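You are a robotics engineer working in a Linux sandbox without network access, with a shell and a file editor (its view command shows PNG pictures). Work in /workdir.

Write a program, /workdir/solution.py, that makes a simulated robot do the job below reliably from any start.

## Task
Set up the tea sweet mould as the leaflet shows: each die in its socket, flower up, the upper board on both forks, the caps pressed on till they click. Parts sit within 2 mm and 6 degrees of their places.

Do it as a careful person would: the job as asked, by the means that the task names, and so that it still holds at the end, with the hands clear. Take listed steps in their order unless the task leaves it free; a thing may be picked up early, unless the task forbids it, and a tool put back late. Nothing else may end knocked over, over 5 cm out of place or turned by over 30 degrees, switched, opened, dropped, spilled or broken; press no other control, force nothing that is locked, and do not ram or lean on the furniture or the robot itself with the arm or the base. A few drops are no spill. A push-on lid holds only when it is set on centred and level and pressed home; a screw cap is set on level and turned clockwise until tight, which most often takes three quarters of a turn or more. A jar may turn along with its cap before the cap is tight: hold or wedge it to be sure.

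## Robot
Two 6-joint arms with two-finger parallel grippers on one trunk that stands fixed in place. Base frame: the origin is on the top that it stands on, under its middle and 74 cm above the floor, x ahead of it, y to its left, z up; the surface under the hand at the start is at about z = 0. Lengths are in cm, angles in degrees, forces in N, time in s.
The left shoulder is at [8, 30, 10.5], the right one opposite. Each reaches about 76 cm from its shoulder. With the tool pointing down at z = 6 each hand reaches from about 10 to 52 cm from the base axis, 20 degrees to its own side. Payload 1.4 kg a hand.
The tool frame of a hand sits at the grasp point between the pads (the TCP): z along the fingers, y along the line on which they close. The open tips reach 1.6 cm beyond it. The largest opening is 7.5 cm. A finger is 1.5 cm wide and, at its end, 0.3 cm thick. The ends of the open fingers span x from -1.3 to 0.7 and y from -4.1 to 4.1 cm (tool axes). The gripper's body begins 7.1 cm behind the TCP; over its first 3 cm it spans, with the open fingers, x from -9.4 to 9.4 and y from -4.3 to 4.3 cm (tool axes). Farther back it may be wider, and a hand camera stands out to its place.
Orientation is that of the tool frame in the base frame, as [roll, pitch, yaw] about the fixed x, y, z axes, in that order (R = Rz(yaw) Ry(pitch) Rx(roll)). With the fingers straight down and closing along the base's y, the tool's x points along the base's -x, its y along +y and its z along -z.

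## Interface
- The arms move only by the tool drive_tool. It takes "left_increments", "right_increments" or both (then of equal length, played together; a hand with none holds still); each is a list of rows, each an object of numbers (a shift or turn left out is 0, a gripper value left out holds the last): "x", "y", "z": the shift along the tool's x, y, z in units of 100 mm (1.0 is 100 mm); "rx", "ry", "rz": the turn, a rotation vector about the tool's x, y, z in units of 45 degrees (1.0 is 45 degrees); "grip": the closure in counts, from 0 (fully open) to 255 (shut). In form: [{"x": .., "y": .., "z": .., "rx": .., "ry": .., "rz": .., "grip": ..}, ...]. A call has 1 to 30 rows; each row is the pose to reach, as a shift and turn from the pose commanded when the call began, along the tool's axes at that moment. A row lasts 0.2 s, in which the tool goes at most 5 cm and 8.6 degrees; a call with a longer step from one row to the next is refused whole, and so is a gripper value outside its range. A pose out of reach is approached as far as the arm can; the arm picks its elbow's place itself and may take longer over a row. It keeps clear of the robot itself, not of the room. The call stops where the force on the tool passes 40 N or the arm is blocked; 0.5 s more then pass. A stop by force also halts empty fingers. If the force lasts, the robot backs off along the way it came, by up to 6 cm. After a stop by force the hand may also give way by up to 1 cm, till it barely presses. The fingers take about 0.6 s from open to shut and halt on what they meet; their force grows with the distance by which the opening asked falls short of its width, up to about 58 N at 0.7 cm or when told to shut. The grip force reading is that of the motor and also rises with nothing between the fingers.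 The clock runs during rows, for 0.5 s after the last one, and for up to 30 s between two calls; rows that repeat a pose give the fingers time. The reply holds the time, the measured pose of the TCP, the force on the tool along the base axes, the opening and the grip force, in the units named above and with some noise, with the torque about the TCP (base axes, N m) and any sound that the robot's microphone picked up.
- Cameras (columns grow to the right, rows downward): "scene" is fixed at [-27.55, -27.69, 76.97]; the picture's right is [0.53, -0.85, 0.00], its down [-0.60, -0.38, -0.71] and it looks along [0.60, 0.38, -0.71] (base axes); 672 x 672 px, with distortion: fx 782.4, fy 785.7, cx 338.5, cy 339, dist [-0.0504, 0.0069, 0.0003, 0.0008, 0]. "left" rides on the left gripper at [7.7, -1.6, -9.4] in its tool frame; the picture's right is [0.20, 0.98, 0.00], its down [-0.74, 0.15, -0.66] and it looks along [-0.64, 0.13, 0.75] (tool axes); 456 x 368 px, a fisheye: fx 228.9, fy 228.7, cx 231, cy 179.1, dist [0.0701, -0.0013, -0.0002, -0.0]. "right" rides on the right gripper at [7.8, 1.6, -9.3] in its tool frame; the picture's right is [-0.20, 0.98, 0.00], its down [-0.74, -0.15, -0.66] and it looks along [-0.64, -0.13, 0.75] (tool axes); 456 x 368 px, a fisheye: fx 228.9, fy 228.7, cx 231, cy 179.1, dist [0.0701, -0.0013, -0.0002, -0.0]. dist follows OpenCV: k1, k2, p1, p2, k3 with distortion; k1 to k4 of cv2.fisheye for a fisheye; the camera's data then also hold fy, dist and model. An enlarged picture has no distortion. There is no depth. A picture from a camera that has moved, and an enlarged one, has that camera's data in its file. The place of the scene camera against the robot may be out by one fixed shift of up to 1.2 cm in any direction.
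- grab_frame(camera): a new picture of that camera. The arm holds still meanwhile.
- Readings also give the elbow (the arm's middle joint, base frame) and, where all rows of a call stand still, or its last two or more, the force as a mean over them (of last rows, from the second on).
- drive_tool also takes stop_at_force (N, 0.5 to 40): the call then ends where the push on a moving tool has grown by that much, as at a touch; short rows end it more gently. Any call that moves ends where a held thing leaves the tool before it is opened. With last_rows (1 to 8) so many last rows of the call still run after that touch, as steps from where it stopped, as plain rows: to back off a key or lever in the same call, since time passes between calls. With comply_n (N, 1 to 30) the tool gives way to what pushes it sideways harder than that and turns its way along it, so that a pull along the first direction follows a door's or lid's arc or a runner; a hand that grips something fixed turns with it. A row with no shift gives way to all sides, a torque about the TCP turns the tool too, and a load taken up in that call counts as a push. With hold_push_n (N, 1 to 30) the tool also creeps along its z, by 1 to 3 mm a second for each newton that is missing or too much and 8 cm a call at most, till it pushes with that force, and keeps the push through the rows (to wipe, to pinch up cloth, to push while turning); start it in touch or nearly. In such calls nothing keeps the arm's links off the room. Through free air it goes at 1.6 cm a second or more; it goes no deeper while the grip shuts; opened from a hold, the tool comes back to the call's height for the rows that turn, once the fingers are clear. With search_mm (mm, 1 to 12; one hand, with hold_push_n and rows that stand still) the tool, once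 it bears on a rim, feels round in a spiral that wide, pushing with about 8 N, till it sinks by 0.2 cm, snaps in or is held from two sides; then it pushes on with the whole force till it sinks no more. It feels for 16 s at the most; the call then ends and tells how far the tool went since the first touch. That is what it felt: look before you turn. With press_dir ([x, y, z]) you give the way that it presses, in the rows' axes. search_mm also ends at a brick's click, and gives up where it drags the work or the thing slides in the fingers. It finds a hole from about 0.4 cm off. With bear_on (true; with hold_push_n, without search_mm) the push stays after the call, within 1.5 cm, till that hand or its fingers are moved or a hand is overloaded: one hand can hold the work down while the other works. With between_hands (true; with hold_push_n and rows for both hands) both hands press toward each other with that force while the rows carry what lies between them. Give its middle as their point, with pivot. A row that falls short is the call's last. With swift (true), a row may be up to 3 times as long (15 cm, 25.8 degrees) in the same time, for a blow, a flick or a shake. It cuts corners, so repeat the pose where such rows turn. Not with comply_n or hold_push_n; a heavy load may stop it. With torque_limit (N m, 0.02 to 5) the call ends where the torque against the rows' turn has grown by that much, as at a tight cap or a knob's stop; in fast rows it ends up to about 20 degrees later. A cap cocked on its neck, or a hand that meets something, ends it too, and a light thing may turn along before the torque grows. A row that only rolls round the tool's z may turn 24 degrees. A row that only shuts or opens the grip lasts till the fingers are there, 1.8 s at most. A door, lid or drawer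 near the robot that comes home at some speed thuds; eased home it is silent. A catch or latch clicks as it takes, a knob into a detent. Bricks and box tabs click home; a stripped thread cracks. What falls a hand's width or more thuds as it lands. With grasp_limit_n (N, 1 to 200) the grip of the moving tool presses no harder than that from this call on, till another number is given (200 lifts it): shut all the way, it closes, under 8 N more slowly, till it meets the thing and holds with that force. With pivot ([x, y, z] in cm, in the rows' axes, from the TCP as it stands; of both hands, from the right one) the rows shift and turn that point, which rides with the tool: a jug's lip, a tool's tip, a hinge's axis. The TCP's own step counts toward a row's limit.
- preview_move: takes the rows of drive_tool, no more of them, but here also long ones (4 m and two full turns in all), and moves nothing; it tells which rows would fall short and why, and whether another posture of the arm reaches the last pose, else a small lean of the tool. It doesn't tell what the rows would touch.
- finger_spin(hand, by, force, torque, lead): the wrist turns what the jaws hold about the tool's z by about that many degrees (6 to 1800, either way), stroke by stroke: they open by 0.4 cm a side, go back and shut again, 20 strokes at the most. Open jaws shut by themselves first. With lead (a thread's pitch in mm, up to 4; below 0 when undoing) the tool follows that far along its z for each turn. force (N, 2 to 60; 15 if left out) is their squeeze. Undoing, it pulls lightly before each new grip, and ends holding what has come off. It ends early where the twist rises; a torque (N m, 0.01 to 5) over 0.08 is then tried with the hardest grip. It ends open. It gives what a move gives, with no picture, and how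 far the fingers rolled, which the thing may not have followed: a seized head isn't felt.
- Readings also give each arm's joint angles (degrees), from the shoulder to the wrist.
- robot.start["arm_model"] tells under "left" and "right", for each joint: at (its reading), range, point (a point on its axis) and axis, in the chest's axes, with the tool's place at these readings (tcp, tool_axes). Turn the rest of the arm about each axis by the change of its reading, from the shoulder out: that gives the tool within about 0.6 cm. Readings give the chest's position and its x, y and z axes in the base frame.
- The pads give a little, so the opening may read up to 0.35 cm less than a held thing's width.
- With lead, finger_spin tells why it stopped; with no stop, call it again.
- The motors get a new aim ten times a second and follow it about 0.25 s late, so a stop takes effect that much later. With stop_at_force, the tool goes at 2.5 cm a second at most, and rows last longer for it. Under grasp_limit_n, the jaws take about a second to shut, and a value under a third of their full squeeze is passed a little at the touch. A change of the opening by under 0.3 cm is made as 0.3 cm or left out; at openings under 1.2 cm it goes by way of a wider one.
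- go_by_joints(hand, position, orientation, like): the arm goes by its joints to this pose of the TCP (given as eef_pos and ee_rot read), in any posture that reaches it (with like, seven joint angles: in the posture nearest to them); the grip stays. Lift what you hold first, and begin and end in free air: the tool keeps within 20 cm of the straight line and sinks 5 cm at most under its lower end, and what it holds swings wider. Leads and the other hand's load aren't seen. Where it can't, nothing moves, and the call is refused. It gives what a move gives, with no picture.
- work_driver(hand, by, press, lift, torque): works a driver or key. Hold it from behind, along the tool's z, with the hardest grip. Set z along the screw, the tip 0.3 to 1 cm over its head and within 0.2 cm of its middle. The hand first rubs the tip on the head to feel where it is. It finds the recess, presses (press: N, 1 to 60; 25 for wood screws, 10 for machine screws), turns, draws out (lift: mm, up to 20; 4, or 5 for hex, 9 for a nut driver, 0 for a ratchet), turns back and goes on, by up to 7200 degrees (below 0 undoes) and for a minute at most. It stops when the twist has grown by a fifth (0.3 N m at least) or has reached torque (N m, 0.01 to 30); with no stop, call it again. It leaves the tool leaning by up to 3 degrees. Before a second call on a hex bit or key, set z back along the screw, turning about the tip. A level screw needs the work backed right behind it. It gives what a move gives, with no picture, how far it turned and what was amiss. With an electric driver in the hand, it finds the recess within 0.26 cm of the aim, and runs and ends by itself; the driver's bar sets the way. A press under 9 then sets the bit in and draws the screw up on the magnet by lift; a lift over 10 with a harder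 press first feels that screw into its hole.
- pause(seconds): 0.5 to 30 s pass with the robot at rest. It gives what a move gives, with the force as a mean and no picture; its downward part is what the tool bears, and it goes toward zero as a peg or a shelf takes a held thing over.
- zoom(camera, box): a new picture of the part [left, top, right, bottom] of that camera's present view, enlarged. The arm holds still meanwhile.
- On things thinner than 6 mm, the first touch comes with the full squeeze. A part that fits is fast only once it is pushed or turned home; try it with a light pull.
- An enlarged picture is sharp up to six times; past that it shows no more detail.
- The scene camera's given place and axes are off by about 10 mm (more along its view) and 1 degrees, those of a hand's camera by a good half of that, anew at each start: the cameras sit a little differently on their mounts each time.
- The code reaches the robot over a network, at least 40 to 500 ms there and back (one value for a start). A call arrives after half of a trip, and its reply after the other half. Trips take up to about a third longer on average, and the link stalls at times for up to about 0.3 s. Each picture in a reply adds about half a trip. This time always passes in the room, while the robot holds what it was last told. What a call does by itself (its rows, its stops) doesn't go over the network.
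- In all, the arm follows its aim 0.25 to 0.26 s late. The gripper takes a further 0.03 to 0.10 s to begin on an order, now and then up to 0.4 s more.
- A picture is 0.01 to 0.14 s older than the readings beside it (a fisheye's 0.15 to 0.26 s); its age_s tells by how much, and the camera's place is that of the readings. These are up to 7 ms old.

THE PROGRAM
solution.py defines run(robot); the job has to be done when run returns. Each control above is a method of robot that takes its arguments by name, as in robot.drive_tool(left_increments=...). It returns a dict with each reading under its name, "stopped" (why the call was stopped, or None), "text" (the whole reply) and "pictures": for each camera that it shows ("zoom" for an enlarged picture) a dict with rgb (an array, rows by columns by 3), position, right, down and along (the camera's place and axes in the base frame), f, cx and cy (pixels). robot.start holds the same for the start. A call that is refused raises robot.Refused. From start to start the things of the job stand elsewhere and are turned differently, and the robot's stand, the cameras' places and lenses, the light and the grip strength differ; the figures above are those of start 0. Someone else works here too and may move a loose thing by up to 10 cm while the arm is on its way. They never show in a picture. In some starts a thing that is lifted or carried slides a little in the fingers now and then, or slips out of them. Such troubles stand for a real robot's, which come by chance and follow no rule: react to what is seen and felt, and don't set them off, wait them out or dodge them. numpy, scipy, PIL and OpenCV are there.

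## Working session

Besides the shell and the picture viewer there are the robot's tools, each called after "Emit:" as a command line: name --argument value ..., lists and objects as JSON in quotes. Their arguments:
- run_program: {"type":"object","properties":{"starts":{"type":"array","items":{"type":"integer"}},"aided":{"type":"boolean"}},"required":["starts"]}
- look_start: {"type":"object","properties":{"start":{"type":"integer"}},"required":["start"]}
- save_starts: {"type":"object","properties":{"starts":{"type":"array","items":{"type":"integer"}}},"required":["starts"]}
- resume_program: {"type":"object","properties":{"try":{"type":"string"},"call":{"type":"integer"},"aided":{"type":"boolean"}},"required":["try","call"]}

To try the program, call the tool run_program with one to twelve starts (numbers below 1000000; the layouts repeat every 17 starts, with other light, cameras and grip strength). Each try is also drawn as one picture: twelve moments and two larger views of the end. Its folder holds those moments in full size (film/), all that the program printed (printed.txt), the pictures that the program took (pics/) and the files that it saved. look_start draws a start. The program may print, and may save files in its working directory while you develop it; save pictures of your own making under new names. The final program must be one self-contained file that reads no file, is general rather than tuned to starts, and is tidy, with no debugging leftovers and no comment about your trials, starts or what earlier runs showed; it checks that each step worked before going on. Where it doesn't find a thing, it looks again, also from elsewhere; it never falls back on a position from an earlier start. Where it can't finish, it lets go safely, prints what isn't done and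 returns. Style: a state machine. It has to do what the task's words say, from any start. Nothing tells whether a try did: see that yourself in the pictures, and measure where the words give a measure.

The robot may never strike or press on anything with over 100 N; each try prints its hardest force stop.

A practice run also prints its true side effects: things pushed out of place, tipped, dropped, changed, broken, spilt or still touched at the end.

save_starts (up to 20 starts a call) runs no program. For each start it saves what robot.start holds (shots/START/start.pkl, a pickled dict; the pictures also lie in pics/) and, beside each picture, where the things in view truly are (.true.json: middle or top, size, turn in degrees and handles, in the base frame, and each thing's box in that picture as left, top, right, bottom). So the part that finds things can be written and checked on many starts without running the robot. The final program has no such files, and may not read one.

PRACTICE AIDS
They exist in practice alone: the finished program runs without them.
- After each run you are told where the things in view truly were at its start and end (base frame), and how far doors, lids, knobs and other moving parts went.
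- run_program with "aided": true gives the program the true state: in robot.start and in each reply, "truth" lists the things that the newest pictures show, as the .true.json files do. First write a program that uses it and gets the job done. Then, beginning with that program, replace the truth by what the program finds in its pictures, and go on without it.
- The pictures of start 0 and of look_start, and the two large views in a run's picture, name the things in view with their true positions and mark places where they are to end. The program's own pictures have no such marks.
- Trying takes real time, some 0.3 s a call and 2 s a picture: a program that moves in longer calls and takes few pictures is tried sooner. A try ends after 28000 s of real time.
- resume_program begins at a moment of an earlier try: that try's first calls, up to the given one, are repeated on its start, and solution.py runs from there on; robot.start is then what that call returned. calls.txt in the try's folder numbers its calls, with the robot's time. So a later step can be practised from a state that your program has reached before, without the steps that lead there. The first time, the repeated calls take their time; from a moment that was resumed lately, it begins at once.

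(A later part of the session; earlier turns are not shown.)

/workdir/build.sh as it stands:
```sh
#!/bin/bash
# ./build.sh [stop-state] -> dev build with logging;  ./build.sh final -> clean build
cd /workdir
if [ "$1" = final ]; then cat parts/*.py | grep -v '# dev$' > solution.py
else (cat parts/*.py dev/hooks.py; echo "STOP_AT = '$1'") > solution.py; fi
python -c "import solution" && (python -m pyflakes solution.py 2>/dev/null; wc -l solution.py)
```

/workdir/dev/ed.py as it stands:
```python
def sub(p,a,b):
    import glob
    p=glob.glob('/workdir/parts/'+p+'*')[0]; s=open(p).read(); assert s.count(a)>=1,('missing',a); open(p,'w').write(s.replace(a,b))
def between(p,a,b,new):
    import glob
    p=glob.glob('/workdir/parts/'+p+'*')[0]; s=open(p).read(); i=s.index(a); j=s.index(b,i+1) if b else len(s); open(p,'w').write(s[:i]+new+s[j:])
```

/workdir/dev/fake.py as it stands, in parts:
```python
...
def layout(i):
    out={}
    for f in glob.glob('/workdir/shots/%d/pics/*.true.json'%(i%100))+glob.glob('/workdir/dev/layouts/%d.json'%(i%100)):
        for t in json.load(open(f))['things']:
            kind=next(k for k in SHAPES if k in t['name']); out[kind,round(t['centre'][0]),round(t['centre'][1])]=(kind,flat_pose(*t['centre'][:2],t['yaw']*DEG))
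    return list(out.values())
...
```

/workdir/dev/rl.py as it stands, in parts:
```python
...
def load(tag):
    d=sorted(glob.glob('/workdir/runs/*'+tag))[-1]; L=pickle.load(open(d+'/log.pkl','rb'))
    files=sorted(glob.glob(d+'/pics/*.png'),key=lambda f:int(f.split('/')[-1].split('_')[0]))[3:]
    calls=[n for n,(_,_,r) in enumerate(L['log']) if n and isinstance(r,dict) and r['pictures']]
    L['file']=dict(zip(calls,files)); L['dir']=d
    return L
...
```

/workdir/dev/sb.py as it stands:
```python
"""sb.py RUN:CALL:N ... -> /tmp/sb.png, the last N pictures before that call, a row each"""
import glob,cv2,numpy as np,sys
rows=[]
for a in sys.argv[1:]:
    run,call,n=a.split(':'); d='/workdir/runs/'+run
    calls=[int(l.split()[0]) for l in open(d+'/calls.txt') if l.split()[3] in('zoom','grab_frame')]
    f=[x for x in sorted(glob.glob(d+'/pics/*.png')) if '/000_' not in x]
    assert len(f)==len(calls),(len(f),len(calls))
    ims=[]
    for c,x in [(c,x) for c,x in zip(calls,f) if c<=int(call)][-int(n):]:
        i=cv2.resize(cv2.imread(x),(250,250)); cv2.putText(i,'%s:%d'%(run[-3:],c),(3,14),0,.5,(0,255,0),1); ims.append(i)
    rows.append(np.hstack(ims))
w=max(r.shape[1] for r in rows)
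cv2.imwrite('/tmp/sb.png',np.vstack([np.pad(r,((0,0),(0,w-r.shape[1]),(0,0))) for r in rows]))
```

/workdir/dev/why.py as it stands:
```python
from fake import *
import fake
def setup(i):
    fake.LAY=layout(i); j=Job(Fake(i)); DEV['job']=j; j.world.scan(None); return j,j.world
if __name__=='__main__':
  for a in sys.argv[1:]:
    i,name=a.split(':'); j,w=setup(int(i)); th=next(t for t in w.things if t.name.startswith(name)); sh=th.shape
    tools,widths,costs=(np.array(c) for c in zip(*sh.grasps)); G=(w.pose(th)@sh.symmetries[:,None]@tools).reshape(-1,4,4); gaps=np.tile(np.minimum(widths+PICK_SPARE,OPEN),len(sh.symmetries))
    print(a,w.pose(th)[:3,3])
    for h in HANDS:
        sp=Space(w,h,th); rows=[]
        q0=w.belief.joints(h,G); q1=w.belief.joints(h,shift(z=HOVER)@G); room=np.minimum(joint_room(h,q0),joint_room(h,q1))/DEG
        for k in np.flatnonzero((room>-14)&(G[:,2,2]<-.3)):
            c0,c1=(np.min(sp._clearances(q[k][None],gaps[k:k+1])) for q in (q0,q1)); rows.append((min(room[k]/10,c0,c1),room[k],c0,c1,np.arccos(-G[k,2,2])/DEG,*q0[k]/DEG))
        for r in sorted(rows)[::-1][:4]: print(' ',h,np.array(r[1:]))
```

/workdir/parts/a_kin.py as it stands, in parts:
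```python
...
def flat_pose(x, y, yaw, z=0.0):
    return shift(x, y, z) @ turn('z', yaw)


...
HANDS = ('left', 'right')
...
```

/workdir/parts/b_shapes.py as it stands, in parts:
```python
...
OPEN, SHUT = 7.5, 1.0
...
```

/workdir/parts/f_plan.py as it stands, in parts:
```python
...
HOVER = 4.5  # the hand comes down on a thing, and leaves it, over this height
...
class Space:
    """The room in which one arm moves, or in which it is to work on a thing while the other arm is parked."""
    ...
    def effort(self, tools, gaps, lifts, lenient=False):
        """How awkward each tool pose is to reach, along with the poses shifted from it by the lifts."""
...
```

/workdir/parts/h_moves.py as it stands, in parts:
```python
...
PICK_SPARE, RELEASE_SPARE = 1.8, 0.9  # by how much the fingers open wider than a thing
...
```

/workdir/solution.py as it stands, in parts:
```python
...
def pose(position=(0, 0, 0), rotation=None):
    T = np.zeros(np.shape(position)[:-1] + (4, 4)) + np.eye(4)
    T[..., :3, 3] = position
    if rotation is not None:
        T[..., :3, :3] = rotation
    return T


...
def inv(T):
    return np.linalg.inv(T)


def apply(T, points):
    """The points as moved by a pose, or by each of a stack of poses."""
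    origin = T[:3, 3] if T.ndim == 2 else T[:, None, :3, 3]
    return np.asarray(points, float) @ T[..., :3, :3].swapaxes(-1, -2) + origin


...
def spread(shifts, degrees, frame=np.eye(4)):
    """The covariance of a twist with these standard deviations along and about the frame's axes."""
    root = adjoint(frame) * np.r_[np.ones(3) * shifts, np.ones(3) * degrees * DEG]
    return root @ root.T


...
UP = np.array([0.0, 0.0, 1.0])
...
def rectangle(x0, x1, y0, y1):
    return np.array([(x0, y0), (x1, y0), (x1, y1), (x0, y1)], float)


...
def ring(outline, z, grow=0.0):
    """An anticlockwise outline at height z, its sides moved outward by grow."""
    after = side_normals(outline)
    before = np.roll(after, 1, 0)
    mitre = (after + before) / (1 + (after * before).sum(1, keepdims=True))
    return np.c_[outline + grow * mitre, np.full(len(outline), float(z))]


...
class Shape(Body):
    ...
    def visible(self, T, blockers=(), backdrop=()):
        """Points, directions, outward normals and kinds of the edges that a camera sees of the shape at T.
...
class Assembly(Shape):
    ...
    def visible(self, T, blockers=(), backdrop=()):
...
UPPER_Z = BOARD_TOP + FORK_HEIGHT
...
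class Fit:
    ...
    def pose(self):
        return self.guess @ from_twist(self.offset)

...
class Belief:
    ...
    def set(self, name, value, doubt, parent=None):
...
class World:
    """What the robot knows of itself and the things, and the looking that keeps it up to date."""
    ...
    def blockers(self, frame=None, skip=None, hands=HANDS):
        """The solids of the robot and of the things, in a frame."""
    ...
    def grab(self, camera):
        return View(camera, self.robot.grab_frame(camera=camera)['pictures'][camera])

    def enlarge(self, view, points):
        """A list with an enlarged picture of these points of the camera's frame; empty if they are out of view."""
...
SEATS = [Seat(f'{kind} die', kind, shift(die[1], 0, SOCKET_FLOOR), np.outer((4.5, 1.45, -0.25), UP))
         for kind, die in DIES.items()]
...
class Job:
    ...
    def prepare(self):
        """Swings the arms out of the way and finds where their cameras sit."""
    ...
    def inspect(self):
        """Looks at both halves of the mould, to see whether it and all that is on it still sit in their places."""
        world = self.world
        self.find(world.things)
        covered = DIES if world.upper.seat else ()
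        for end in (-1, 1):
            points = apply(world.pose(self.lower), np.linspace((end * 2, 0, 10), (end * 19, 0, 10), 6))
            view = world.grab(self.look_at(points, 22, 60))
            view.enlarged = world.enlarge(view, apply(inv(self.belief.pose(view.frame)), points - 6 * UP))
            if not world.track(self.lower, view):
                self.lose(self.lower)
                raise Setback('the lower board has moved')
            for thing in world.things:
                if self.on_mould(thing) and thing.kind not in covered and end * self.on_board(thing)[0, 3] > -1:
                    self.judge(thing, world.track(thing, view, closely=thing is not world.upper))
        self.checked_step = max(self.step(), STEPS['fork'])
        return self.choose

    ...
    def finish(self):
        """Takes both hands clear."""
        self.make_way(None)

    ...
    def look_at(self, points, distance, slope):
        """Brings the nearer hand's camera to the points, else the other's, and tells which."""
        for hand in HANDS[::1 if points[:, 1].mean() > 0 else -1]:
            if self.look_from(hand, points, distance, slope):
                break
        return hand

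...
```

View /tmp/sb.png

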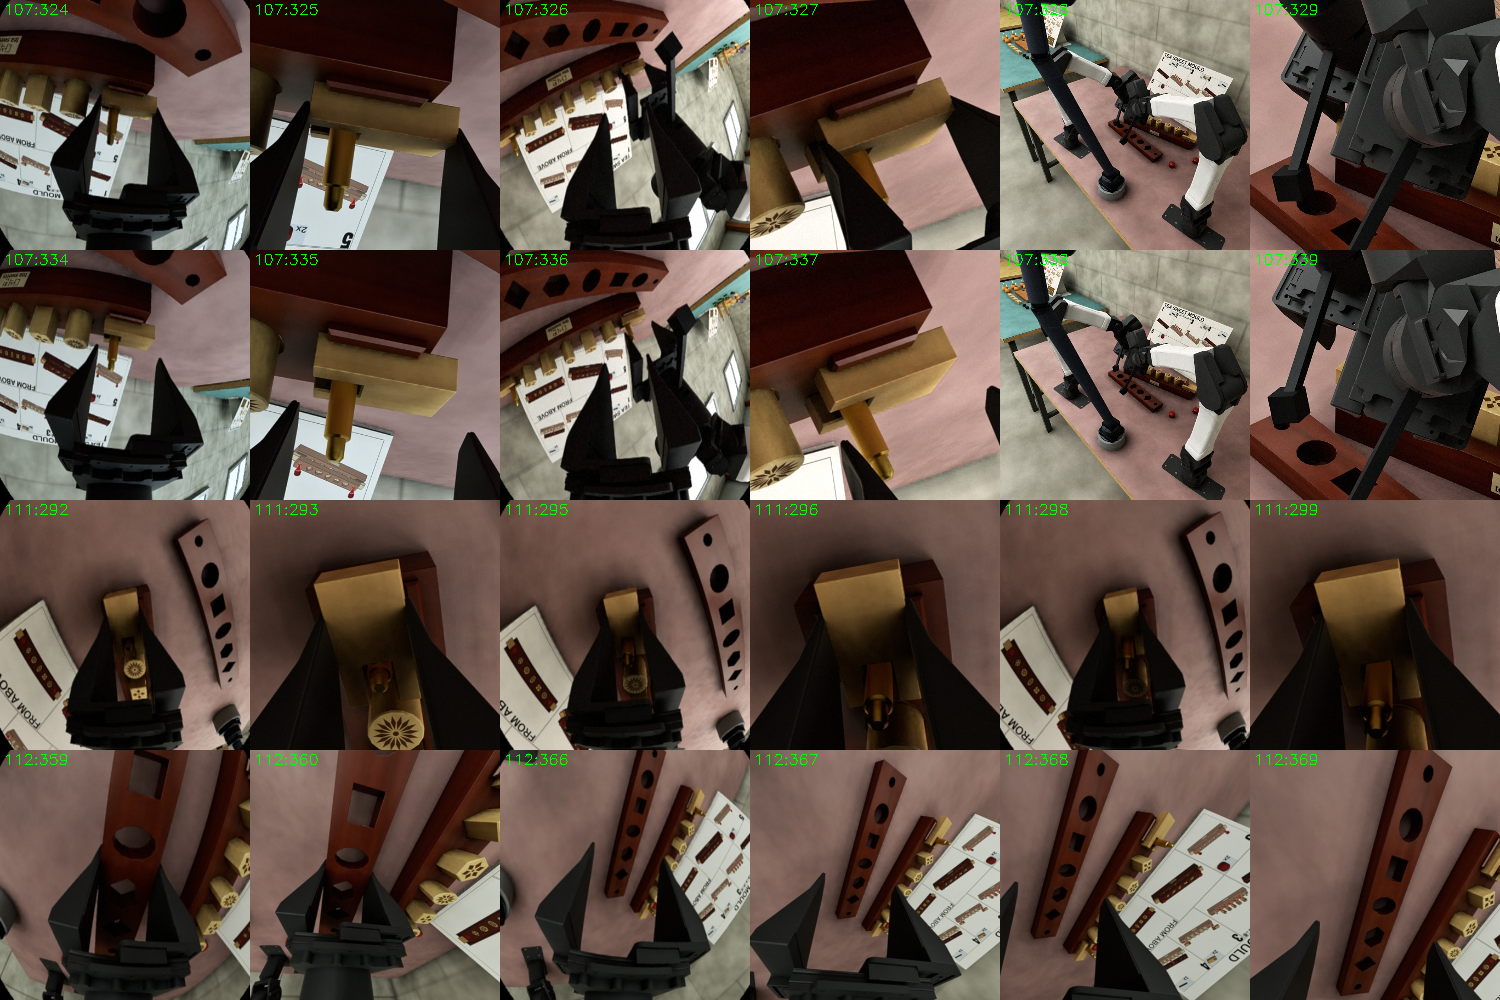

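```bash
cd /workdir; cp -r parts old/parts_v5; cp solution.py old/solution_029.py; cd dev; cat > tl.py <<'EOF'
import sys
args=sys.argv[1:]; sys.argv=sys.argv[:1]
from why import *
res=[]
for i in map(int,args):
    if len(layout(i))!=12: continue
    j,w=setup(i); j.prepare(); used=[]
    for t in w.things:
        s=next((s for s in SEATS if s.kind==t.kind and s not in used),None)
        if s: used.append(s); t.seat=s; t.clicked=t.kind=='cap'; w.belief.set(t.name,s.place.copy(),spread(.01,.1),j.lower.name)
    out=[]
    def track(w,t,view,closely=False):
        if t.kind=='fork': out.append(round(len(t.shape.visible(w.belief.pose(t.name,view.frame),w.blockers(view.frame,t))[0])*t.shape.spacing))
        return True
    World.track=track
    for _ in range(2): j.inspect(); j.finish()
    res+=out; print(i,out,end='; ')
print('\n',np.percentile(res,[0,5,10,25,50]))
EOF
cd ..; ./build.sh; cd dev; python tl.py 1 2 3 4 5 6 7 8 9 10 11 13 14 15 16; cat > e1.py <<'EOF'
from ed import *
sub('i', """            points = apply(world.pose(self.lower), np.linspace((end * 2, 0, 10), (end * 19, 0, 10), 6))
            view = world.grab(self.look_at(points, 22, 60))
            view.enlarged = world.enlarge(view, apply(inv(self.belief.pose(view.frame)), points - 6 * UP))
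""", """            half = np.linspace((2, 0, 4), (19, 0, 4), 6) * (end, 1, 1)
            fork_tail = ring(rectangle(16.8, 18.6, -1, 1), UPPER_Z + 0.1) * (end, 1, 1)
            view = world.grab(self.look_at(apply(world.pose(self.lower), [*half + 6 * UP, *fork_tail]), 22, 60))
            view.enlarged = world.enlarge(view, apply(self.belief.pose(self.lower.name, view.frame), half))
""")
EOF
python e1.py; cd ..; ./build.sh; cd dev;  python tl.py 1 2 3 4 5 6 7 8 9 10 11 13 14 15 16
```

```text
2260 solution.py
2261 solution.pyTraceback (most recent call last):
  File "/workdir/dev/tl.py", line 7, in <module>
    j,w=setup(i); j.prepare(); used=[]
                  ~~~~~~~~~^^
  File "/workdir/parts/i_job.py", line 41, in prepare
    arm.follow([arm.q, raised, np.r_[arm.q[0], drawn_in[1:]], drawn_in, aside], 3.8)
    ~~~~~~~~~~^^^^^^^^^^^^^^^^^^^^^^^^^^^^^^^^^^^^^^^^^^^^^^^^^^^^^^^^^^^^^^^^^^^^^^
  File "/workdir/parts/g_arm.py", line 88, in follow
    self._play(commands + commands[-1:])
    ~~~~~~~~~~^^^^^^^^^^^^^^^^^^^^^^^^^^
  File "/workdir/parts/g_arm.py", line 62, in _play
    self._send(commands[start:start + 30])
    ~~~~~~~~~~^^^^^^^^^^^^^^^^^^^^^^^^^^^^
  File "/workdir/parts/g_arm.py", line 41, in _send
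    reply = self.world.robot.drive_tool(**{self.hand + '_increments': rows})
  File "/workdir/dev/fake.py", line 28, in drive_tool
    if 'STATE press' in DEV['lines'][-1]: r['heard']='snap'
                        ~~~~~~~~~~~~^^^^
IndexError: list index out of range
Traceback (most recent call last):
  File "/workdir/dev/tl.py", line 7, in <module>
    j,w=setup(i); j.prepare(); used=[]
                  ~~~~~~~~~^^
  File "/workdir/parts/i_job.py", line 41, in prepare
    arm.follow([arm.q, raised, np.r_[arm.q[0], drawn_in[1:]], drawn_in, aside], 3.8)
    ~~~~~~~~~~^^^^^^^^^^^^^^^^^^^^^^^^^^^^^^^^^^^^^^^^^^^^^^^^^^^^^^^^^^^^^^^^^^^^^^
  File "/workdir/parts/g_arm.py", line 88, in follow
    self._play(commands + commands[-1:])
    ~~~~~~~~~~^^^^^^^^^^^^^^^^^^^^^^^^^^
  File "/workdir/parts/g_arm.py", line 62, in _play
    self._send(commands[start:start + 30])
    ~~~~~~~~~~^^^^^^^^^^^^^^^^^^^^^^^^^^^^
  File "/workdir/parts/g_arm.py", line 41, in _send
    reply = self.world.robot.drive_tool(**{self.hand + '_increments': rows})
  File "/workdir/dev/fake.py", line 28, in drive_tool
    if 'STATE press' in DEV['lines'][-1]: r['heard']='snap'
                        ~~~~~~~~~~~~^^^^
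IndexError: list index out of range
```

```bash
cd /workdir/dev; sed -i "s/j,w=setup(i); j.prepare()/j,w=setup(i); DEV['lines'].append(''); j.prepare()/" tl.py; python tl.py 1 2 3 4 5 6 7 8 9 10 11 13 14 15 16 2>&1 | tail -4; cd ..; cp parts/i_job.py /tmp/i_new.py; cp old/parts_v5/i_job.py parts/; ./build.sh; (cd dev; python tl.py 1 2 3 4 5 6 7 8 9 10 11 13 14 15 16 2>&1 | tail -4); cp /tmp/i_new.py parts/i_job.py; ./build.sh
```

```text
1 [12, 12, 13, 13]; 2 [12, 12, 13, 14]; 3 [11, 11, 15, 14]; 4 [12, 14, 11, 16]; 5 [12, 19, 19, 12]; 6 [14, 11, 12, 12]; 7 [11, 14, 11, 12]; 8 [15, 12, 15, 13]; 9 [12, 12, 12, 14]; 10 [19, 11, 13, 13]; 11 [12, 14, 14, 14]; 13 [12, 19, 14, 13]; 14 [13, 11, 14, 13]; 15 [11, 9, 11, 14]; 16 [14, 14, 19, 12]; 
 [  9.00  11.00  11.00  12.00  13.00]
2260 solution.py
1 [7, 11, 8, 12]; 2 [7, 12, 3, 11]; 3 [10, 10, 11, 11]; 4 [16, 11, 6, 14]; 5 [12, 14, 14, 14]; 6 [6, 9, 9, 12]; 7 [7, 14, 10, 8]; 8 [9, 6, 9, 8]; 9 [6, 14, 11, 19]; 10 [10, 11, 12, 14]; 11 [12, 11, 12, 14]; 13 [15, 19, 11, 11]; 14 [13, 4, 11, 5]; 15 [12, 8, 11, 14]; 16 [11, 10, 14, 14]; 
 [  3.00   5.95   6.00   9.00  11.00]
2261 solution.py
```

Emit:
run_program --starts '[111,114,115,116,117,118,121,124]'

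```text
start 111: the program ran to its end; ended at 941 s after 678 calls; force stops 0; side effects: none; picture: runs/030_start111/film.png
truly, at the start (base frame, cm): lower die board middle [38.4, -0.6, 4.3], turned 129.0 degrees; round sweet die middle [20.0, 4.0, 2.0], turned -174.0 degrees; square sweet die middle [21.0, 14.0, 2.0], turned -14.0 degrees; oval sweet die middle [10.5, -1.3, 2.0], turned 53.0 degrees; hexagonal sweet die middle [6.0, -9.9, 2.0], turned 35.0 degrees; diamond sweet die middle [26.0, 21.3, 2.0], turned 50.0 degrees; upper cup board middle [30.7, -18.7, 1.2], turned 152.0 degrees; spacer fork middle [33.2, -47.7, 0.8], turned 121.0 degrees; spacer fork middle [54.8, -19.2, 0.8], turned 1.0 degrees; red post cap middle [62.3, -36.9, 1.1], turned -157.0 degrees; red post cap middle [47.6, -39.6, 1.1], turned -152.0 degrees; sweet mould leaflet middle [54.5, 15.4, 13.3], turned -44.0 degrees
truly, at the end (base frame, cm): lower die board middle [38.2, -0.7, 4.3], turned 130.0 degrees; round sweet die middle [44.4, -8.0, 4.6], turned 153.0 degrees; square sweet die middle [41.3, -4.4, 4.6], turned -50.0 degrees; oval sweet die middle [38.2, -0.7, 4.6], turned -51.0 degrees; hexagonal sweet die middle [35.1, 3.0, 4.6], turned -50.0 degrees; diamond sweet die middle [32.0, 6.6, 4.6], turned -50.0 degrees; upper cup board middle [38.1, -0.7, 6.4], turned 130.0 degrees; spacer fork middle [48.4, -12.8, 4.4], turned -50.0 degrees; spacer fork middle [27.9, 11.4, 4.4], turned 130.0 degrees; red post cap middle [28.9, 10.2, 8.7], turned -80.0 degrees; red post cap middle [47.4, -11.6, 8.7], turned -112.0 degrees

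start 114: the program ran to its end; ended at 894 s after 537 calls; force stops 0; side effects: none; picture: runs/030_start114/film.png
truly, at the start (base frame, cm): lower die board middle [40.1, 22.5, 4.3], turned -82.0 degrees; round sweet die middle [13.8, 41.2, 2.0], turned 172.0 degrees; square sweet die middle [9.4, 16.6, 2.0], turned 75.0 degrees; oval sweet die middle [36.3, 44.7, 2.0], turned -24.0 degrees; hexagonal sweet die middle [25.7, 42.3, 2.0], turned 67.0 degrees; diamond sweet die middle [16.2, 22.9, 2.0], turned -75.0 degrees; upper cup board middle [27.5, 20.7, 1.2], turned -93.0 degrees; spacer fork middle [40.0, -22.4, 0.8], turned 102.0 degrees; spacer fork middle [16.4, 0.6, 0.8], turned 70.0 degrees; red post cap middle [27.2, -10.8, 1.1], turned 171.0 degrees; red post cap middle [14.6, -18.4, 1.1], turned 38.0 degrees
truly, at the end (base frame, cm): lower die board middle [40.0, 22.6, 4.3], turned -82.0 degrees; round sweet die middle [38.7, 32.1, 4.6], turned 143.0 degrees; square sweet die middle [39.4, 27.3, 4.6], turned -82.0 degrees; oval sweet die middle [40.0, 22.5, 4.6], turned -83.0 degrees; hexagonal sweet die middle [40.7, 17.8, 4.6], turned -22.0 degrees; diamond sweet die middle [41.4, 13.0, 4.6], turned -82.0 degrees; upper cup board middle [40.1, 22.5, 6.4], turned -82.0 degrees; spacer fork middle [42.2, 6.8, 4.4], turned -82.0 degrees; spacer fork middle [37.8, 38.2, 4.4], turned 98.0 degrees; red post cap middle [38.0, 36.7, 8.7], turned -110.0 degrees; red post cap middle [13.7, -27.9, 1.1], turned 3.0 degrees
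Giving up: the cap 2 can't be reached.
Not done: the cap by the diamond die is not in its place.

start 115: the program ran to its end; ended at 710 s after 501 calls; force stops 0; side effects: none; picture: runs/030_start115/film.png
truly, at the start (base frame, cm): lower die board middle [40.6, 8.8, 4.3], turned -94.0 degrees; round sweet die middle [32.2, 24.8, 2.0], turned 66.0 degrees; square sweet die middle [53.6, 33.5, 2.0], turned 162.0 degrees; oval sweet die middle [31.3, 36.0, 2.0], turned -68.0 degrees; hexagonal sweet die middle [26.7, 21.7, 2.0], turned -97.0 degrees; diamond sweet die middle [39.7, 39.8, 2.0], turned -149.0 degrees; upper cup board middle [19.2, 3.2, 1.2], turned -59.0 degrees; spacer fork middle [37.8, -30.2, 0.8], turned 179.0 degrees; spacer fork middle [24.2, -27.8, 0.8], turned 134.0 degrees; red post cap middle [27.8, -36.1, 1.1], turned -59.0 degrees; red post cap middle [33.1, -20.1, 1.1], turned 52.0 degrees; sweet mould leaflet middle [62.1, 7.5, 13.3], turned -98.0 degrees
truly, at the end (base frame, cm): lower die board middle [40.5, 8.8, 4.3], turned -94.0 degrees; round sweet die middle [41.2, 18.4, 4.6], turned 41.0 degrees; square sweet die middle [40.8, 13.6, 4.6], turned 176.0 degrees; oval sweet die middle [40.5, 8.8, 4.6], turned -94.0 degrees; hexagonal sweet die middle [40.2, 4.0, 4.6], turned -94.0 degrees; diamond sweet die middle [39.8, -0.8, 4.6], turned 86.0 degrees; upper cup board middle [40.5, 8.8, 6.4], turned -94.0 degrees; spacer fork middle [39.4, -7.0, 4.4], turned -94.0 degrees; spacer fork middle [41.7, 24.6, 4.4], turned 85.0 degrees; red post cap middle [39.5, -5.4, 8.7], turned 1.0 degrees; red post cap middle [41.5, 23.1, 8.7], turned 88.0 degrees

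start 116: the program ran to its end; ended at 719 s after 494 calls; force stops 0; side effects: none; picture: runs/030_start116/film.png
truly, at the start (base frame, cm): lower die board middle [37.0, -22.0, 4.3], turned -52.0 degrees; round sweet die middle [14.3, -14.9, 2.0], turned -103.0 degrees; square sweet die middle [39.6, -9.7, 2.0], turned -7.0 degrees; oval sweet die middle [23.3, 9.5, 2.0], turned -30.0 degrees; hexagonal sweet die middle [11.8, -4.3, 2.0], turned -12.0 degrees; diamond sweet die middle [21.3, -22.1, 2.0], turned 25.0 degrees; upper cup board middle [22.4, -41.8, 1.2], turned 21.0 degrees; spacer fork middle [54.6, -30.4, 0.8], turned -84.0 degrees; spacer fork middle [49.9, -20.9, 0.8], turned -146.0 degrees; red post cap middle [47.0, -41.1, 1.1], turned -141.0 degrees; red post cap middle [69.3, -36.8, 1.1], turned -143.0 degrees; sweet mould leaflet middle [62.2, -9.9, 13.3], turned -55.0 degrees
truly, at the end (base frame, cm): lower die board middle [36.8, -22.1, 4.3], turned -52.0 degrees; round sweet die middle [30.9, -14.5, 4.6], turned -120.0 degrees; square sweet die middle [33.9, -18.3, 4.6], turned -52.0 degrees; oval sweet die middle [36.8, -22.1, 4.6], turned -53.0 degrees; hexagonal sweet die middle [39.7, -25.9, 4.6], turned -113.0 degrees; diamond sweet die middle [42.6, -29.7, 4.6], turned 127.0 degrees; upper cup board middle [36.7, -22.1, 6.4], turned -52.0 degrees; spacer fork middle [46.4, -34.7, 4.4], turned -53.0 degrees; spacer fork middle [27.1, -9.5, 4.4], turned 128.0 degrees; red post cap middle [28.1, -10.8, 8.7], turned -42.0 degrees; red post cap middle [45.5, -33.4, 8.7], turned -168.0 degrees

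start 117: the program ran to its end; ended at 615 s after 497 calls; force stops 0; side effects: none; picture: runs/030_start117/film.png
truly, at the start (base frame, cm): lower die board middle [48.7, -12.3, 4.3], turned -47.0 degrees; round sweet die middle [17.6, -27.6, 2.0], turned 85.0 degrees; square sweet die middle [35.2, 6.8, 2.0], turned 89.0 degrees; oval sweet die middle [37.0, 13.2, 2.0], turned -146.0 degrees; hexagonal sweet die middle [16.2, -11.3, 2.0], turned -100.0 degrees; diamond sweet die middle [47.0, -24.4, 2.0], turned 117.0 degrees; upper cup board middle [35.0, -23.2, 1.2], turned -46.0 degrees; spacer fork middle [49.8, -42.6, 0.8], turned -159.0 degrees; spacer fork middle [40.0, -55.3, 0.8], turned -112.0 degrees; red post cap middle [53.6, -48.6, 1.1], turned 16.0 degrees; red post cap middle [34.5, -36.5, 1.1], turned 19.0 degrees; sweet mould leaflet middle [64.9, -3.2, 13.3], turned -53.0 degrees
truly, at the end (base frame, cm): lower die board middle [48.6, -12.3, 4.3], turned -47.0 degrees; round sweet die middle [42.1, -5.2, 4.6], turned -115.0 degrees; square sweet die middle [45.3, -8.8, 4.6], turned 42.0 degrees; oval sweet die middle [48.6, -12.3, 4.6], turned 133.0 degrees; hexagonal sweet die middle [51.9, -15.8, 4.6], turned -107.0 degrees; diamond sweet die middle [55.1, -19.4, 4.6], turned 133.0 degrees; upper cup board middle [48.6, -12.3, 6.4], turned -47.0 degrees; spacer fork middle [59.3, -24.0, 4.4], turned -48.0 degrees; spacer fork middle [37.8, -0.6, 4.4], turned 133.0 degrees; red post cap middle [58.3, -22.8, 8.7], turned 39.0 degrees; red post cap middle [38.9, -1.8, 8.7], turned 85.0 degrees

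start 118: the program ran to its end; ended at 592 s after 471 calls; force stops 0; side effects: none; picture: runs/030_start118/film.png
truly, at the start (base frame, cm): lower die board middle [38.0, -1.3, 4.3], turned -78.0 degrees; round sweet die middle [45.9, 29.7, 2.0], turned 0.0 degrees; square sweet die middle [44.7, 3.8, 2.0], turned -111.0 degrees; oval sweet die middle [9.3, 11.5, 2.0], turned 145.0 degrees; hexagonal sweet die middle [24.7, 34.1, 2.0], turned -153.0 degrees; diamond sweet die middle [32.3, 26.2, 2.0], turned 116.0 degrees; upper cup board middle [24.7, -1.2, 1.2], turned -63.0 degrees; spacer fork middle [47.3, -21.2, 0.8], turned -174.0 degrees; spacer fork middle [23.5, -22.5, 0.8], turned 24.0 degrees; red post cap middle [51.0, -30.8, 1.1], turned 18.0 degrees; red post cap middle [30.6, -22.1, 1.1], turned 44.0 degrees; sweet mould leaflet middle [61.0, -4.9, 13.3], turned -75.0 degrees
truly, at the end (base frame, cm): lower die board middle [38.0, -1.3, 4.3], turned -78.0 degrees; round sweet die middle [35.9, 8.1, 4.6], turned 12.0 degrees; square sweet die middle [36.9, 3.4, 4.6], turned -168.0 degrees; oval sweet die middle [38.0, -1.3, 4.6], turned -78.0 degrees; hexagonal sweet die middle [39.0, -5.9, 4.6], turned 103.0 degrees; diamond sweet die middle [40.0, -10.6, 4.6], turned 102.0 degrees; upper cup board middle [38.0, -1.3, 6.4], turned -78.0 degrees; spacer fork middle [34.6, 14.2, 4.4], turned 103.0 degrees; spacer fork middle [41.4, -16.8, 4.4], turned -78.0 degrees; red post cap middle [34.9, 12.7, 8.7], turned 73.0 degrees; red post cap middle [41.0, -15.2, 8.7], turned 51.0 degrees

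start 121: the program ran to its end; ended at 777 s after 602 calls; force stops 0; side effects: none; picture: runs/030_start121/film.png
truly, at the start (base frame, cm): lower die board middle [34.6, -15.1, 4.3], turned -94.0 degrees; round sweet die middle [44.3, 8.8, 2.0], turned 80.0 degrees; square sweet die middle [33.9, 17.4, 2.0], turned -168.0 degrees; oval sweet die middle [55.4, 11.3, 2.0], turned -41.0 degrees; hexagonal sweet die middle [9.4, 7.0, 2.0], turned 163.0 degrees; diamond sweet die middle [12.0, 14.5, 2.0], turned -91.0 degrees; upper cup board middle [26.3, -11.2, 1.2], turned -94.0 degrees; spacer fork middle [41.4, -18.3, 0.8], turned -93.0 degrees; spacer fork middle [36.7, -38.3, 0.8], turned -63.0 degrees; red post cap middle [18.9, -15.7, 1.1], turned 172.0 degrees; red post cap middle [40.9, -31.5, 1.1], turned 59.0 degrees; sweet mould leaflet middle [63.5, -14.6, 13.3], turned -96.0 degrees
truly, at the end (base frame, cm): lower die board middle [34.6, -15.1, 4.3], turned -94.0 degrees; round sweet die middle [35.4, -5.6, 4.6], turned 41.0 degrees; square sweet die middle [35.0, -10.4, 4.6], turned 86.0 degrees; oval sweet die middle [34.6, -15.1, 4.6], turned -95.0 degrees; hexagonal sweet die middle [34.2, -19.9, 4.6], turned 86.0 degrees; diamond sweet die middle [33.9, -24.7, 4.6], turned 86.0 degrees; upper cup board middle [34.6, -15.1, 6.4], turned -94.0 degrees; spacer fork middle [35.9, 0.7, 4.4], turned 86.0 degrees; spacer fork middle [33.3, -30.9, 4.4], turned -94.0 degrees; red post cap middle [35.7, -0.9, 8.7], turned -155.0 degrees; red post cap middle [33.5, -29.4, 8.7], turned 74.0 degrees

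start 124: the program ran to its end; ended at 637 s after 457 calls; force stops 0; side effects: none; picture: runs/030_start124/film.png
truly, at the start (base frame, cm): lower die board middle [39.3, 5.1, 4.3], turned -84.0 degrees; round sweet die middle [56.3, 40.2, 2.0], turned -41.0 degrees; square sweet die middle [29.4, 48.6, 2.0], turned -42.0 degrees; oval sweet die middle [40.1, 39.6, 2.0], turned -57.0 degrees; hexagonal sweet die middle [32.1, 41.0, 2.0], turned -97.0 degrees; diamond sweet die middle [30.0, 32.4, 2.0], turned -13.0 degrees; upper cup board middle [26.6, 10.5, 1.2], turned -101.0 degrees; spacer fork middle [14.5, -20.4, 0.8], turned -34.0 degrees; spacer fork middle [23.1, -23.7, 0.8], turned 46.0 degrees; red post cap middle [24.5, -11.5, 1.1], turned -139.0 degrees; red post cap middle [33.0, -18.3, 1.1], turned 3.0 degrees; sweet mould leaflet middle [63.5, 5.9, 13.3], turned -101.0 degrees
truly, at the end (base frame, cm): lower die board middle [39.3, 5.1, 4.3], turned -84.0 degrees; round sweet die middle [38.3, 14.6, 4.6], turned -106.0 degrees; square sweet die middle [38.8, 9.9, 4.6], turned -84.0 degrees; oval sweet die middle [39.3, 5.1, 4.6], turned -84.0 degrees; hexagonal sweet die middle [39.9, 0.3, 4.6], turned -144.0 degrees; diamond sweet die middle [40.4, -4.4, 4.6], turned -84.0 degrees; upper cup board middle [39.3, 5.1, 6.4], turned -84.0 degrees; spacer fork middle [37.6, 20.9, 4.4], turned 96.0 degrees; spacer fork middle [41.1, -10.8, 4.4], turned -84.0 degrees; red post cap middle [40.9, -9.1, 8.7], turned -168.0 degrees; red post cap middle [37.8, 19.3, 8.7], turned 39.0 degrees
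```

```bash
cd /workdir; ./s 030 | cut -c1-400
```

```text
030_start111 678 941s END cpu 78.82 wall 953.35 | tbl 4 wig 4 ins 10 mov 1 gone 0 press [] OK
      67 the diamond die is not where it was | 336 the lower board is not where it was | 403 the lower board is not where it was 
030_start114 537 893s END cpu 124.97 wall 873.59 | tbl 1 wig 1 ins 9 mov 2 gone 0 press [] FAILED
      66 the hexagonal die is not where it was | 321 the fork by the diamond die is not in its place | 457 stopped in row 9 (left hand): the held thing left the tool; the comma | 500 the cap 2 can't be reached | 505 the cap 2 can't be reached | 509 the cap 2 can't be reached ...14
030_start115 501 710s END cpu 61.19 wall 749.46 | tbl 1 wig 1 ins 10 mov 2 gone 0 press [] OK
030_start116 494 719s END cpu 65.06 wall 834.31 | tbl 0 wig 2 ins 12 mov 6 gone 0 press [] OK
      82 the square die is not where it was 
030_start117 497 614s END cpu 64.72 wall 712.20 | tbl 0 wig 3 ins 10 mov 1 gone 0 press [] OK
030_start118 471 592s END cpu 51.70 wall 641.22 | tbl 0 wig 2 ins 10 mov 5 gone 0 press [] OK
030_start121 602 777s END cpu 78.46 wall 854.33 | tbl 1 wig 3 ins 12 mov 7 gone 0 press [] OK
030_start124 457 637s END cpu 52.19 wall 641.93 | tbl 0 wig 0 ins 10 mov 1 gone 0 press [] OK
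```

```bash
cd /workdir; ./n 114 | grep -E "cap 2|identify cap|SETBACK|PLAN cap|REPLY" | cut -c1-170 | head -24; echo; ./n 111 | awk '($1>=329 && $1<=336) || ($1>=398 && $1<=403)' | cut -c1-150
```

```text
32 45s identify cap left rival 0 [26.1 -10.3 0.0] 0.00 0.00 F24 q0.94 p0.00 e13 s26 [0.7 -1.2 -1.3 0.2 0.2 -4.9]
33 45s identify cap left rival 0 [13.5 -18.0 0.0] 0.00 0.00 F25 q0.91 p0.00 e13 s21 [-0.3 -2.1 -1.3 -0.2 0.2 -6.4]
41 64s identify cap right rival 0 [44.1 10.5 0.0] 0.00 0.00 F32 q0.00 p0.00 e0 s0 [0.0 0.0 0.0 0.0 0.0 0.0]
66 112s identify cap left rival 0 [35.2 36.2 0.0] 0.00 0.00 F63 q0.51 p0.00 e1 s53 [3.1 -2.0 0.4 0.0 0.1 -0.8]
66 112s SETBACK the hexagonal die is not where it was
186 294s identify cap left rival 0 [23.7 20.9 0.0] 0.00 0.00 F118 q0.01 p0.00 e9 s32 [0.1 0.5 0.0 -0.0 0.0 0.2]
321 498s SETBACK the fork by the diamond die is not in its place
344 537s identify cap left rival 0 [37.4 16.7 0.0] 0.00 0.00 F190 q0.04 p0.00 e5 s54 [1.0 0.9 -0.0 -0.0 0.0 -0.1]
345 537s identify cap left rival 0 [36.0 26.2 0.0] 0.00 0.00 F191 q0.45 p0.00 e1 s54 [8.3 2.7 0.5 -0.0 0.1 1.5]
411 613s PLAN cap 1 left 0.59 cap by the round die 10.00
415 622s track cap 2 left 1.28 F229 q0.95 p0.00 e13 s12 [-0.1 -1.3 -0.8 1.7 -0.2 -11.6]
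436 653s REPLY {'heard': 'snap'}
441 658s PLAN cap 2 left 2.80 cap by the diamond die 25.00
446 669s track cap 2 left 0.72 F241 q0.96 p0.00 e12 s80 [0.3 0.5 -0.7 0.5 -0.2 -1.7]
449 671s track cap 2 left 0.88 F242 q0.96 p0.00 e12 s85 [-0.1 0.3 -1.0 0.5 0.2 1.6]
451 674s track cap 2 left 2.24 F243 q0.86 p0.00 e12 s19 [0.7 1.5 -1.7 2.3 1.2 2.4]
456 681s track cap 2 left 0.60 F244 q0.90 p0.00 e8 s112 [-0.7 0.6 -0.1 -0.6 -0.7 0.7]
457 684s REPLY {'stopped': 'stopped in row 9 (left hand): the held thing left the tool; the commanded pose is now the measured one', 'stopped in row 9 (left hand)': 'the 
457 684s SETBACK stopped in row 9 (left hand): the held thing left the tool; the commanded pose is now the measured one
471 720s identify cap scene rival 0 [34.8 31.7 2.6] 0.00 0.00 F249 q0.04 p0.00 e12 s35 [-4.3 1.7 -0.1 -0.0 -0.1 -4.7]
472 720s identify cap scene rival 0 [38.8 20.5 2.6] 0.00 0.00 F250 q0.05 p0.00 e1 s36 [-0.0 -0.0 0.0 0.0 0.0 0.0]
473 720s identify cap scene rival 0 [37.7 28.2 3.9] 148.24 90.00 F251 q0.23 p0.00 e4 s35 [-0.0 -0.2 -2.8 0.4 0.0 -0.0]
474 720s identify cap scene rival 0 [37.9 11.8 2.6] 0.00 0.00 F252 q0.05 p0.00 e11 s38 [-3.7 0.5 -0.2 -0.0 -0.1 2.2]
475 720s identify cap scene rival 0 [37.4 13.7 3.6] 0.00 0.00 F253 q0.03 p0.00 e10 s38 [0.5 -0.6 -0.0 0.0 0.0 -0.4]

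330 458s track lower board right 1.38 F182 q0.94 p0.75 e97 s34 [-0.0 -0.4 -0.3 0.2 -0.0 -0.1]
330 458s track fork 1 right 0.52 F183 q0.85 p0.00 e12 s44 [0.0 -0.1 0.1 -0.5 -0.1 0.2]
330 458s sunk fork by the round die [3.3 -0.2 28.5 -0.6 0.0 0.2]
333 461s track lower board right 1.77 F184 q0.87 p0.30 e71 s39 [0.1 -1.5 -0.1 -0.2 -0.1 -0.5]
333 461s track fork 1 right 1.21 F185 q0.76 p0.00 e13 s45 [0.3 -0.1 0.8 0.8 -0.2 0.0]
333 461s sunk fork by the round die [1.9 -0.9 6.5 -0.5 -0.0 0.1]
336 464s   first lower board right F186 q0.19 p0.04 e70 s40 [0.4 -1.0 -0.3 -0.2 -0.1 -0.2]
336 464s track lower board right 1.66 F187 q0.19 p0.03 e70 s40 [0.4 -1.4 -0.4 -0.3 -0.1 -0.4]
336 464s SETBACK the lower board is not where it was
336 464s STATE recover
400 562s   first lower board right F217 q0.66 p0.14 e70 s38 [-0.0 -0.6 -0.3 -0.1 -0.1 -0.1]
400 562s track lower board right 0.97 F218 q0.66 p0.14 e70 s38 [-0.0 -0.7 -0.3 -0.1 -0.1 -0.1]
400 562s   first fork 1 right F219 q0.63 p0.00 e12 s44 [0.0 -0.1 -0.0 -0.7 -0.2 0.1]
400 562s track fork 1 right 0.59 F220 q0.64 p0.00 e12 s44 [0.0 -0.1 -0.2 -0.9 -0.2 0.1]
400 562s sunk fork by the round die [1.3 0.1 10.4 0.0 0.0 -0.1]
403 565s   first lower board right F221 q0.16 p0.00 e66 s41 [0.6 -0.1 -0.7 -0.4 0.1 0.1]
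403 565s track lower board right 1.87 F222 q0.16 p0.00 e65 s41 [0.6 0.2 -0.7 -0.4 0.1 0.2]
403 565s SETBACK the lower board is not where it was
403 565s STATE recover
```

```bash
cd /workdir; ./n 114 | awk '$1>=476' | grep -E "q0\.[6-9].*|PLAN|SETBACK" | grep -E "cap" | cut -c1-150 | head -12; python dev/sb.py 030_start114:509:5; cat dev/top.py | head -30
```

```text
491 750s identify cap left rival 0 [13.0 -27.7 0.0] 0.00 0.00 F267 q0.93 p0.00 e13 s20 [-0.6 -4.3 -1.3 0.5 0.1 -0.6]
496 757s track cap 1 left 0.70 F271 q0.94 p0.00 e12 s58 [0.2 -0.3 0.1 -1.7 -0.8 -0.2]
500 762s PLAN cap 2 left inf cap by the diamond die 120.00
500 762s SETBACK the cap 2 can't be reached
505 783s identify cap right rival 0 [13.0 -27.2 0.0] 0.00 0.00 F275 q0.69 p0.00 e12 s61 [0.6 -2.1 0.7 -0.2 0.1 6.8]
505 783s PLAN cap 2 left inf cap by the diamond die 120.00
505 783s SETBACK the cap 2 can't be reached
509 798s identify cap right rival 0 [13.0 -27.3 0.0] 0.00 0.00 F276 q0.84 p0.00 e12 s60 [0.6 -1.7 -0.2 -0.4 -0.3 -5.3]
509 798s PLAN cap 2 left inf cap by the diamond die 120.00
509 798s SETBACK the cap 2 can't be reached
512 811s identify cap right rival 0 [13.4 -27.6 0.0] 0.00 0.00 F277 q0.80 p0.00 e12 s63 [-1.0 0.2 0.5 0.2 0.1 0.7]
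512 811s PLAN cap 2 left inf cap by the diamond die 120.00
"""top.py KIND N [seed]: plan for a toppled thing at random places"""
from why import *
kind=sys.argv[1]; rng=np.random.default_rng(int(sys.argv[3]) if len(sys.argv)>3 else 0); out=[]
for n in range(int(sys.argv[2])):
    i=rng.choice([1,2,3,4,5,6,7,8,9,10,11,13,14,15,16]); j,w=setup(i); th=next(t for t in w.things if t.kind==kind)
    for t in w.things:
        if t is not th and t.kind in STEPS and (t.kind in DIES or STEPS[t.kind]<STEPS[kind]):
            t.seat=next(s for s in j.open_seats() if s.kind==t.kind); w.belief.set(t.name,t.seat.place,spread(.05,.1),w.lower.name)
    sp=Space(w,'left',th)
    while True:
        r=rng.integers(1,len(th.shape.rests)-(rng.random()<.8)); T=flat_pose(*w.pose(w.lower)[:2,3]+rng.normal(size=2)*(13,20),rng.uniform(0,7))@th.shape.rests[r]; P=apply(T,th.shape.skin)
        d=box_set_distance(P,sp.boxes+sp.robot_boxes).min()
        if d>.3 and w.on_table(P).all(): break
    w.belief.set(th.name,T,spread(.05,.1)); t0=time.time()
    for th.impasses in range(4):
        m=plan_move(w,th,[s for s in j.open_seats() if s.kind==kind][:1],True,True)
        if np.isfinite(m.cost): break
    out.append('%d:r%d(%.0f,%.0f)d%.0f=%.0f%s'%(i,r,*T[:2,3],d,m.cost,'*'*th.impasses))
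print(kind,'%.0fs'%(time.time()-t0),sum('inf' in o for o in out),' '.join(out))
```

View /tmp/sb.png

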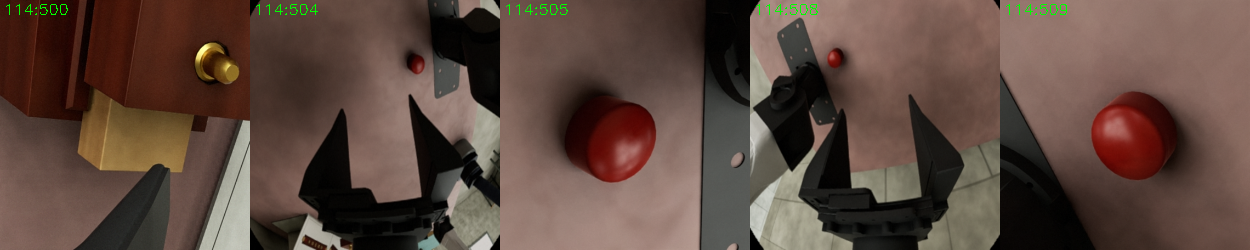

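```bash
cd /workdir/dev; python - <<'EOF'
import pickle
L=pickle.load(open('../runs/030_start114/log.pkl','rb'))['log']
for i in (453,454,457,458): print(i,L[i][0],L[i][2]['left_eef_pos'],L[i][2]['left_finger_gap'],L[i][2].get('heard'),len(L[i][1].get('left_increments',[])))
EOF
cat > dz.py <<'EOF'
"""dz.py KIND : map of the cheapest pick of an upright thing (digits: cost; letters: only with impasses; .: none)"""
import sys
args=sys.argv[1:]; sys.argv=sys.argv[:1]
from why import *
j,w=setup(3); th=next(t for t in w.things if t.kind==args[0]); sh=th.shape
for t in w.things:
    if t is not th and t is not w.leaflet: t.known=False
tools,widths,costs=(np.array(c) for c in zip(*sh.grasps)); gaps=np.tile(np.minimum(widths+PICK_SPARE,OPEN),len(sh.symmetries))
ys=np.arange(0,-60,-2.); rng=np.random.default_rng(0)
for x in np.arange(26,-1,-2.):
    row=''
    for y in ys:
        T=flat_pose(x,y,rng.uniform(0,7)); G=(T@sh.symmetries[:,None]@tools).reshape(-1,4,4); ch='.'
        if abs(x-6)<4.9 and abs(y+30)<11.3 or np.hypot(x,y)<6.3: row+='#'; continue
        for th.impasses in (0,3):
            c=[Space(w,h,th).effort(G,gaps,[HOVER*UP]).min() for h in HANDS]
            if np.isfinite(min(c)): ch=('lr' if th.impasses else 'LR')[int(np.argmin(c))]; break
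        row+=ch
    print('%3d'%x,row)
EOF
python dz.py cap
```

```text
453 drive_tool [13.93, -19.47, 2.87] 2.48 None 5
454 drive_tool [14.11, -19.33, 7.22] 2.48 None 9
457 drive_tool [16.28, -16.54, 7.23] 0.0 None 30
458 pause [16.21, -16.53, 7.2] 0.0 None 0
 26 LRRRRRRRRRRRRRRRRRRRRRRRRRRRRR
 24 LRRRRRRRRRRRRRRRRRRRRRRRRRRRRR
 22 LRRRRRRRRRRRRRRRRRRRRRRRRRRRRR
 20 LLRRRRRRRRRRRRRRRRRRRRRRRRRRRR
 18 LRLRRRRRRRRRRRRRRRRRRRRRRRRRRR
 16 LRLRRRRRRRRRRRRRRRRRRRRRRRRRRR
 14 RRRRRRRRRRRRRRLrrRRRRRRRRRRRRR
 12 LRRLRRRRRRRRR......RRRRRRRRRRR
 10 LLLLRRRRRR###########RRRRRRRRR
  8 RRRRLRRRRR###########RRRRRRRRR
  6 #rRRRRRRRr###########RRRRRRRRR
  4 ###lLRRRR.###########RRRRRRRRR
  2 ###.RRRRRR###########RRRRRRRRR
  0 ####RRRRRRR.........RRRRRRRRRR
```

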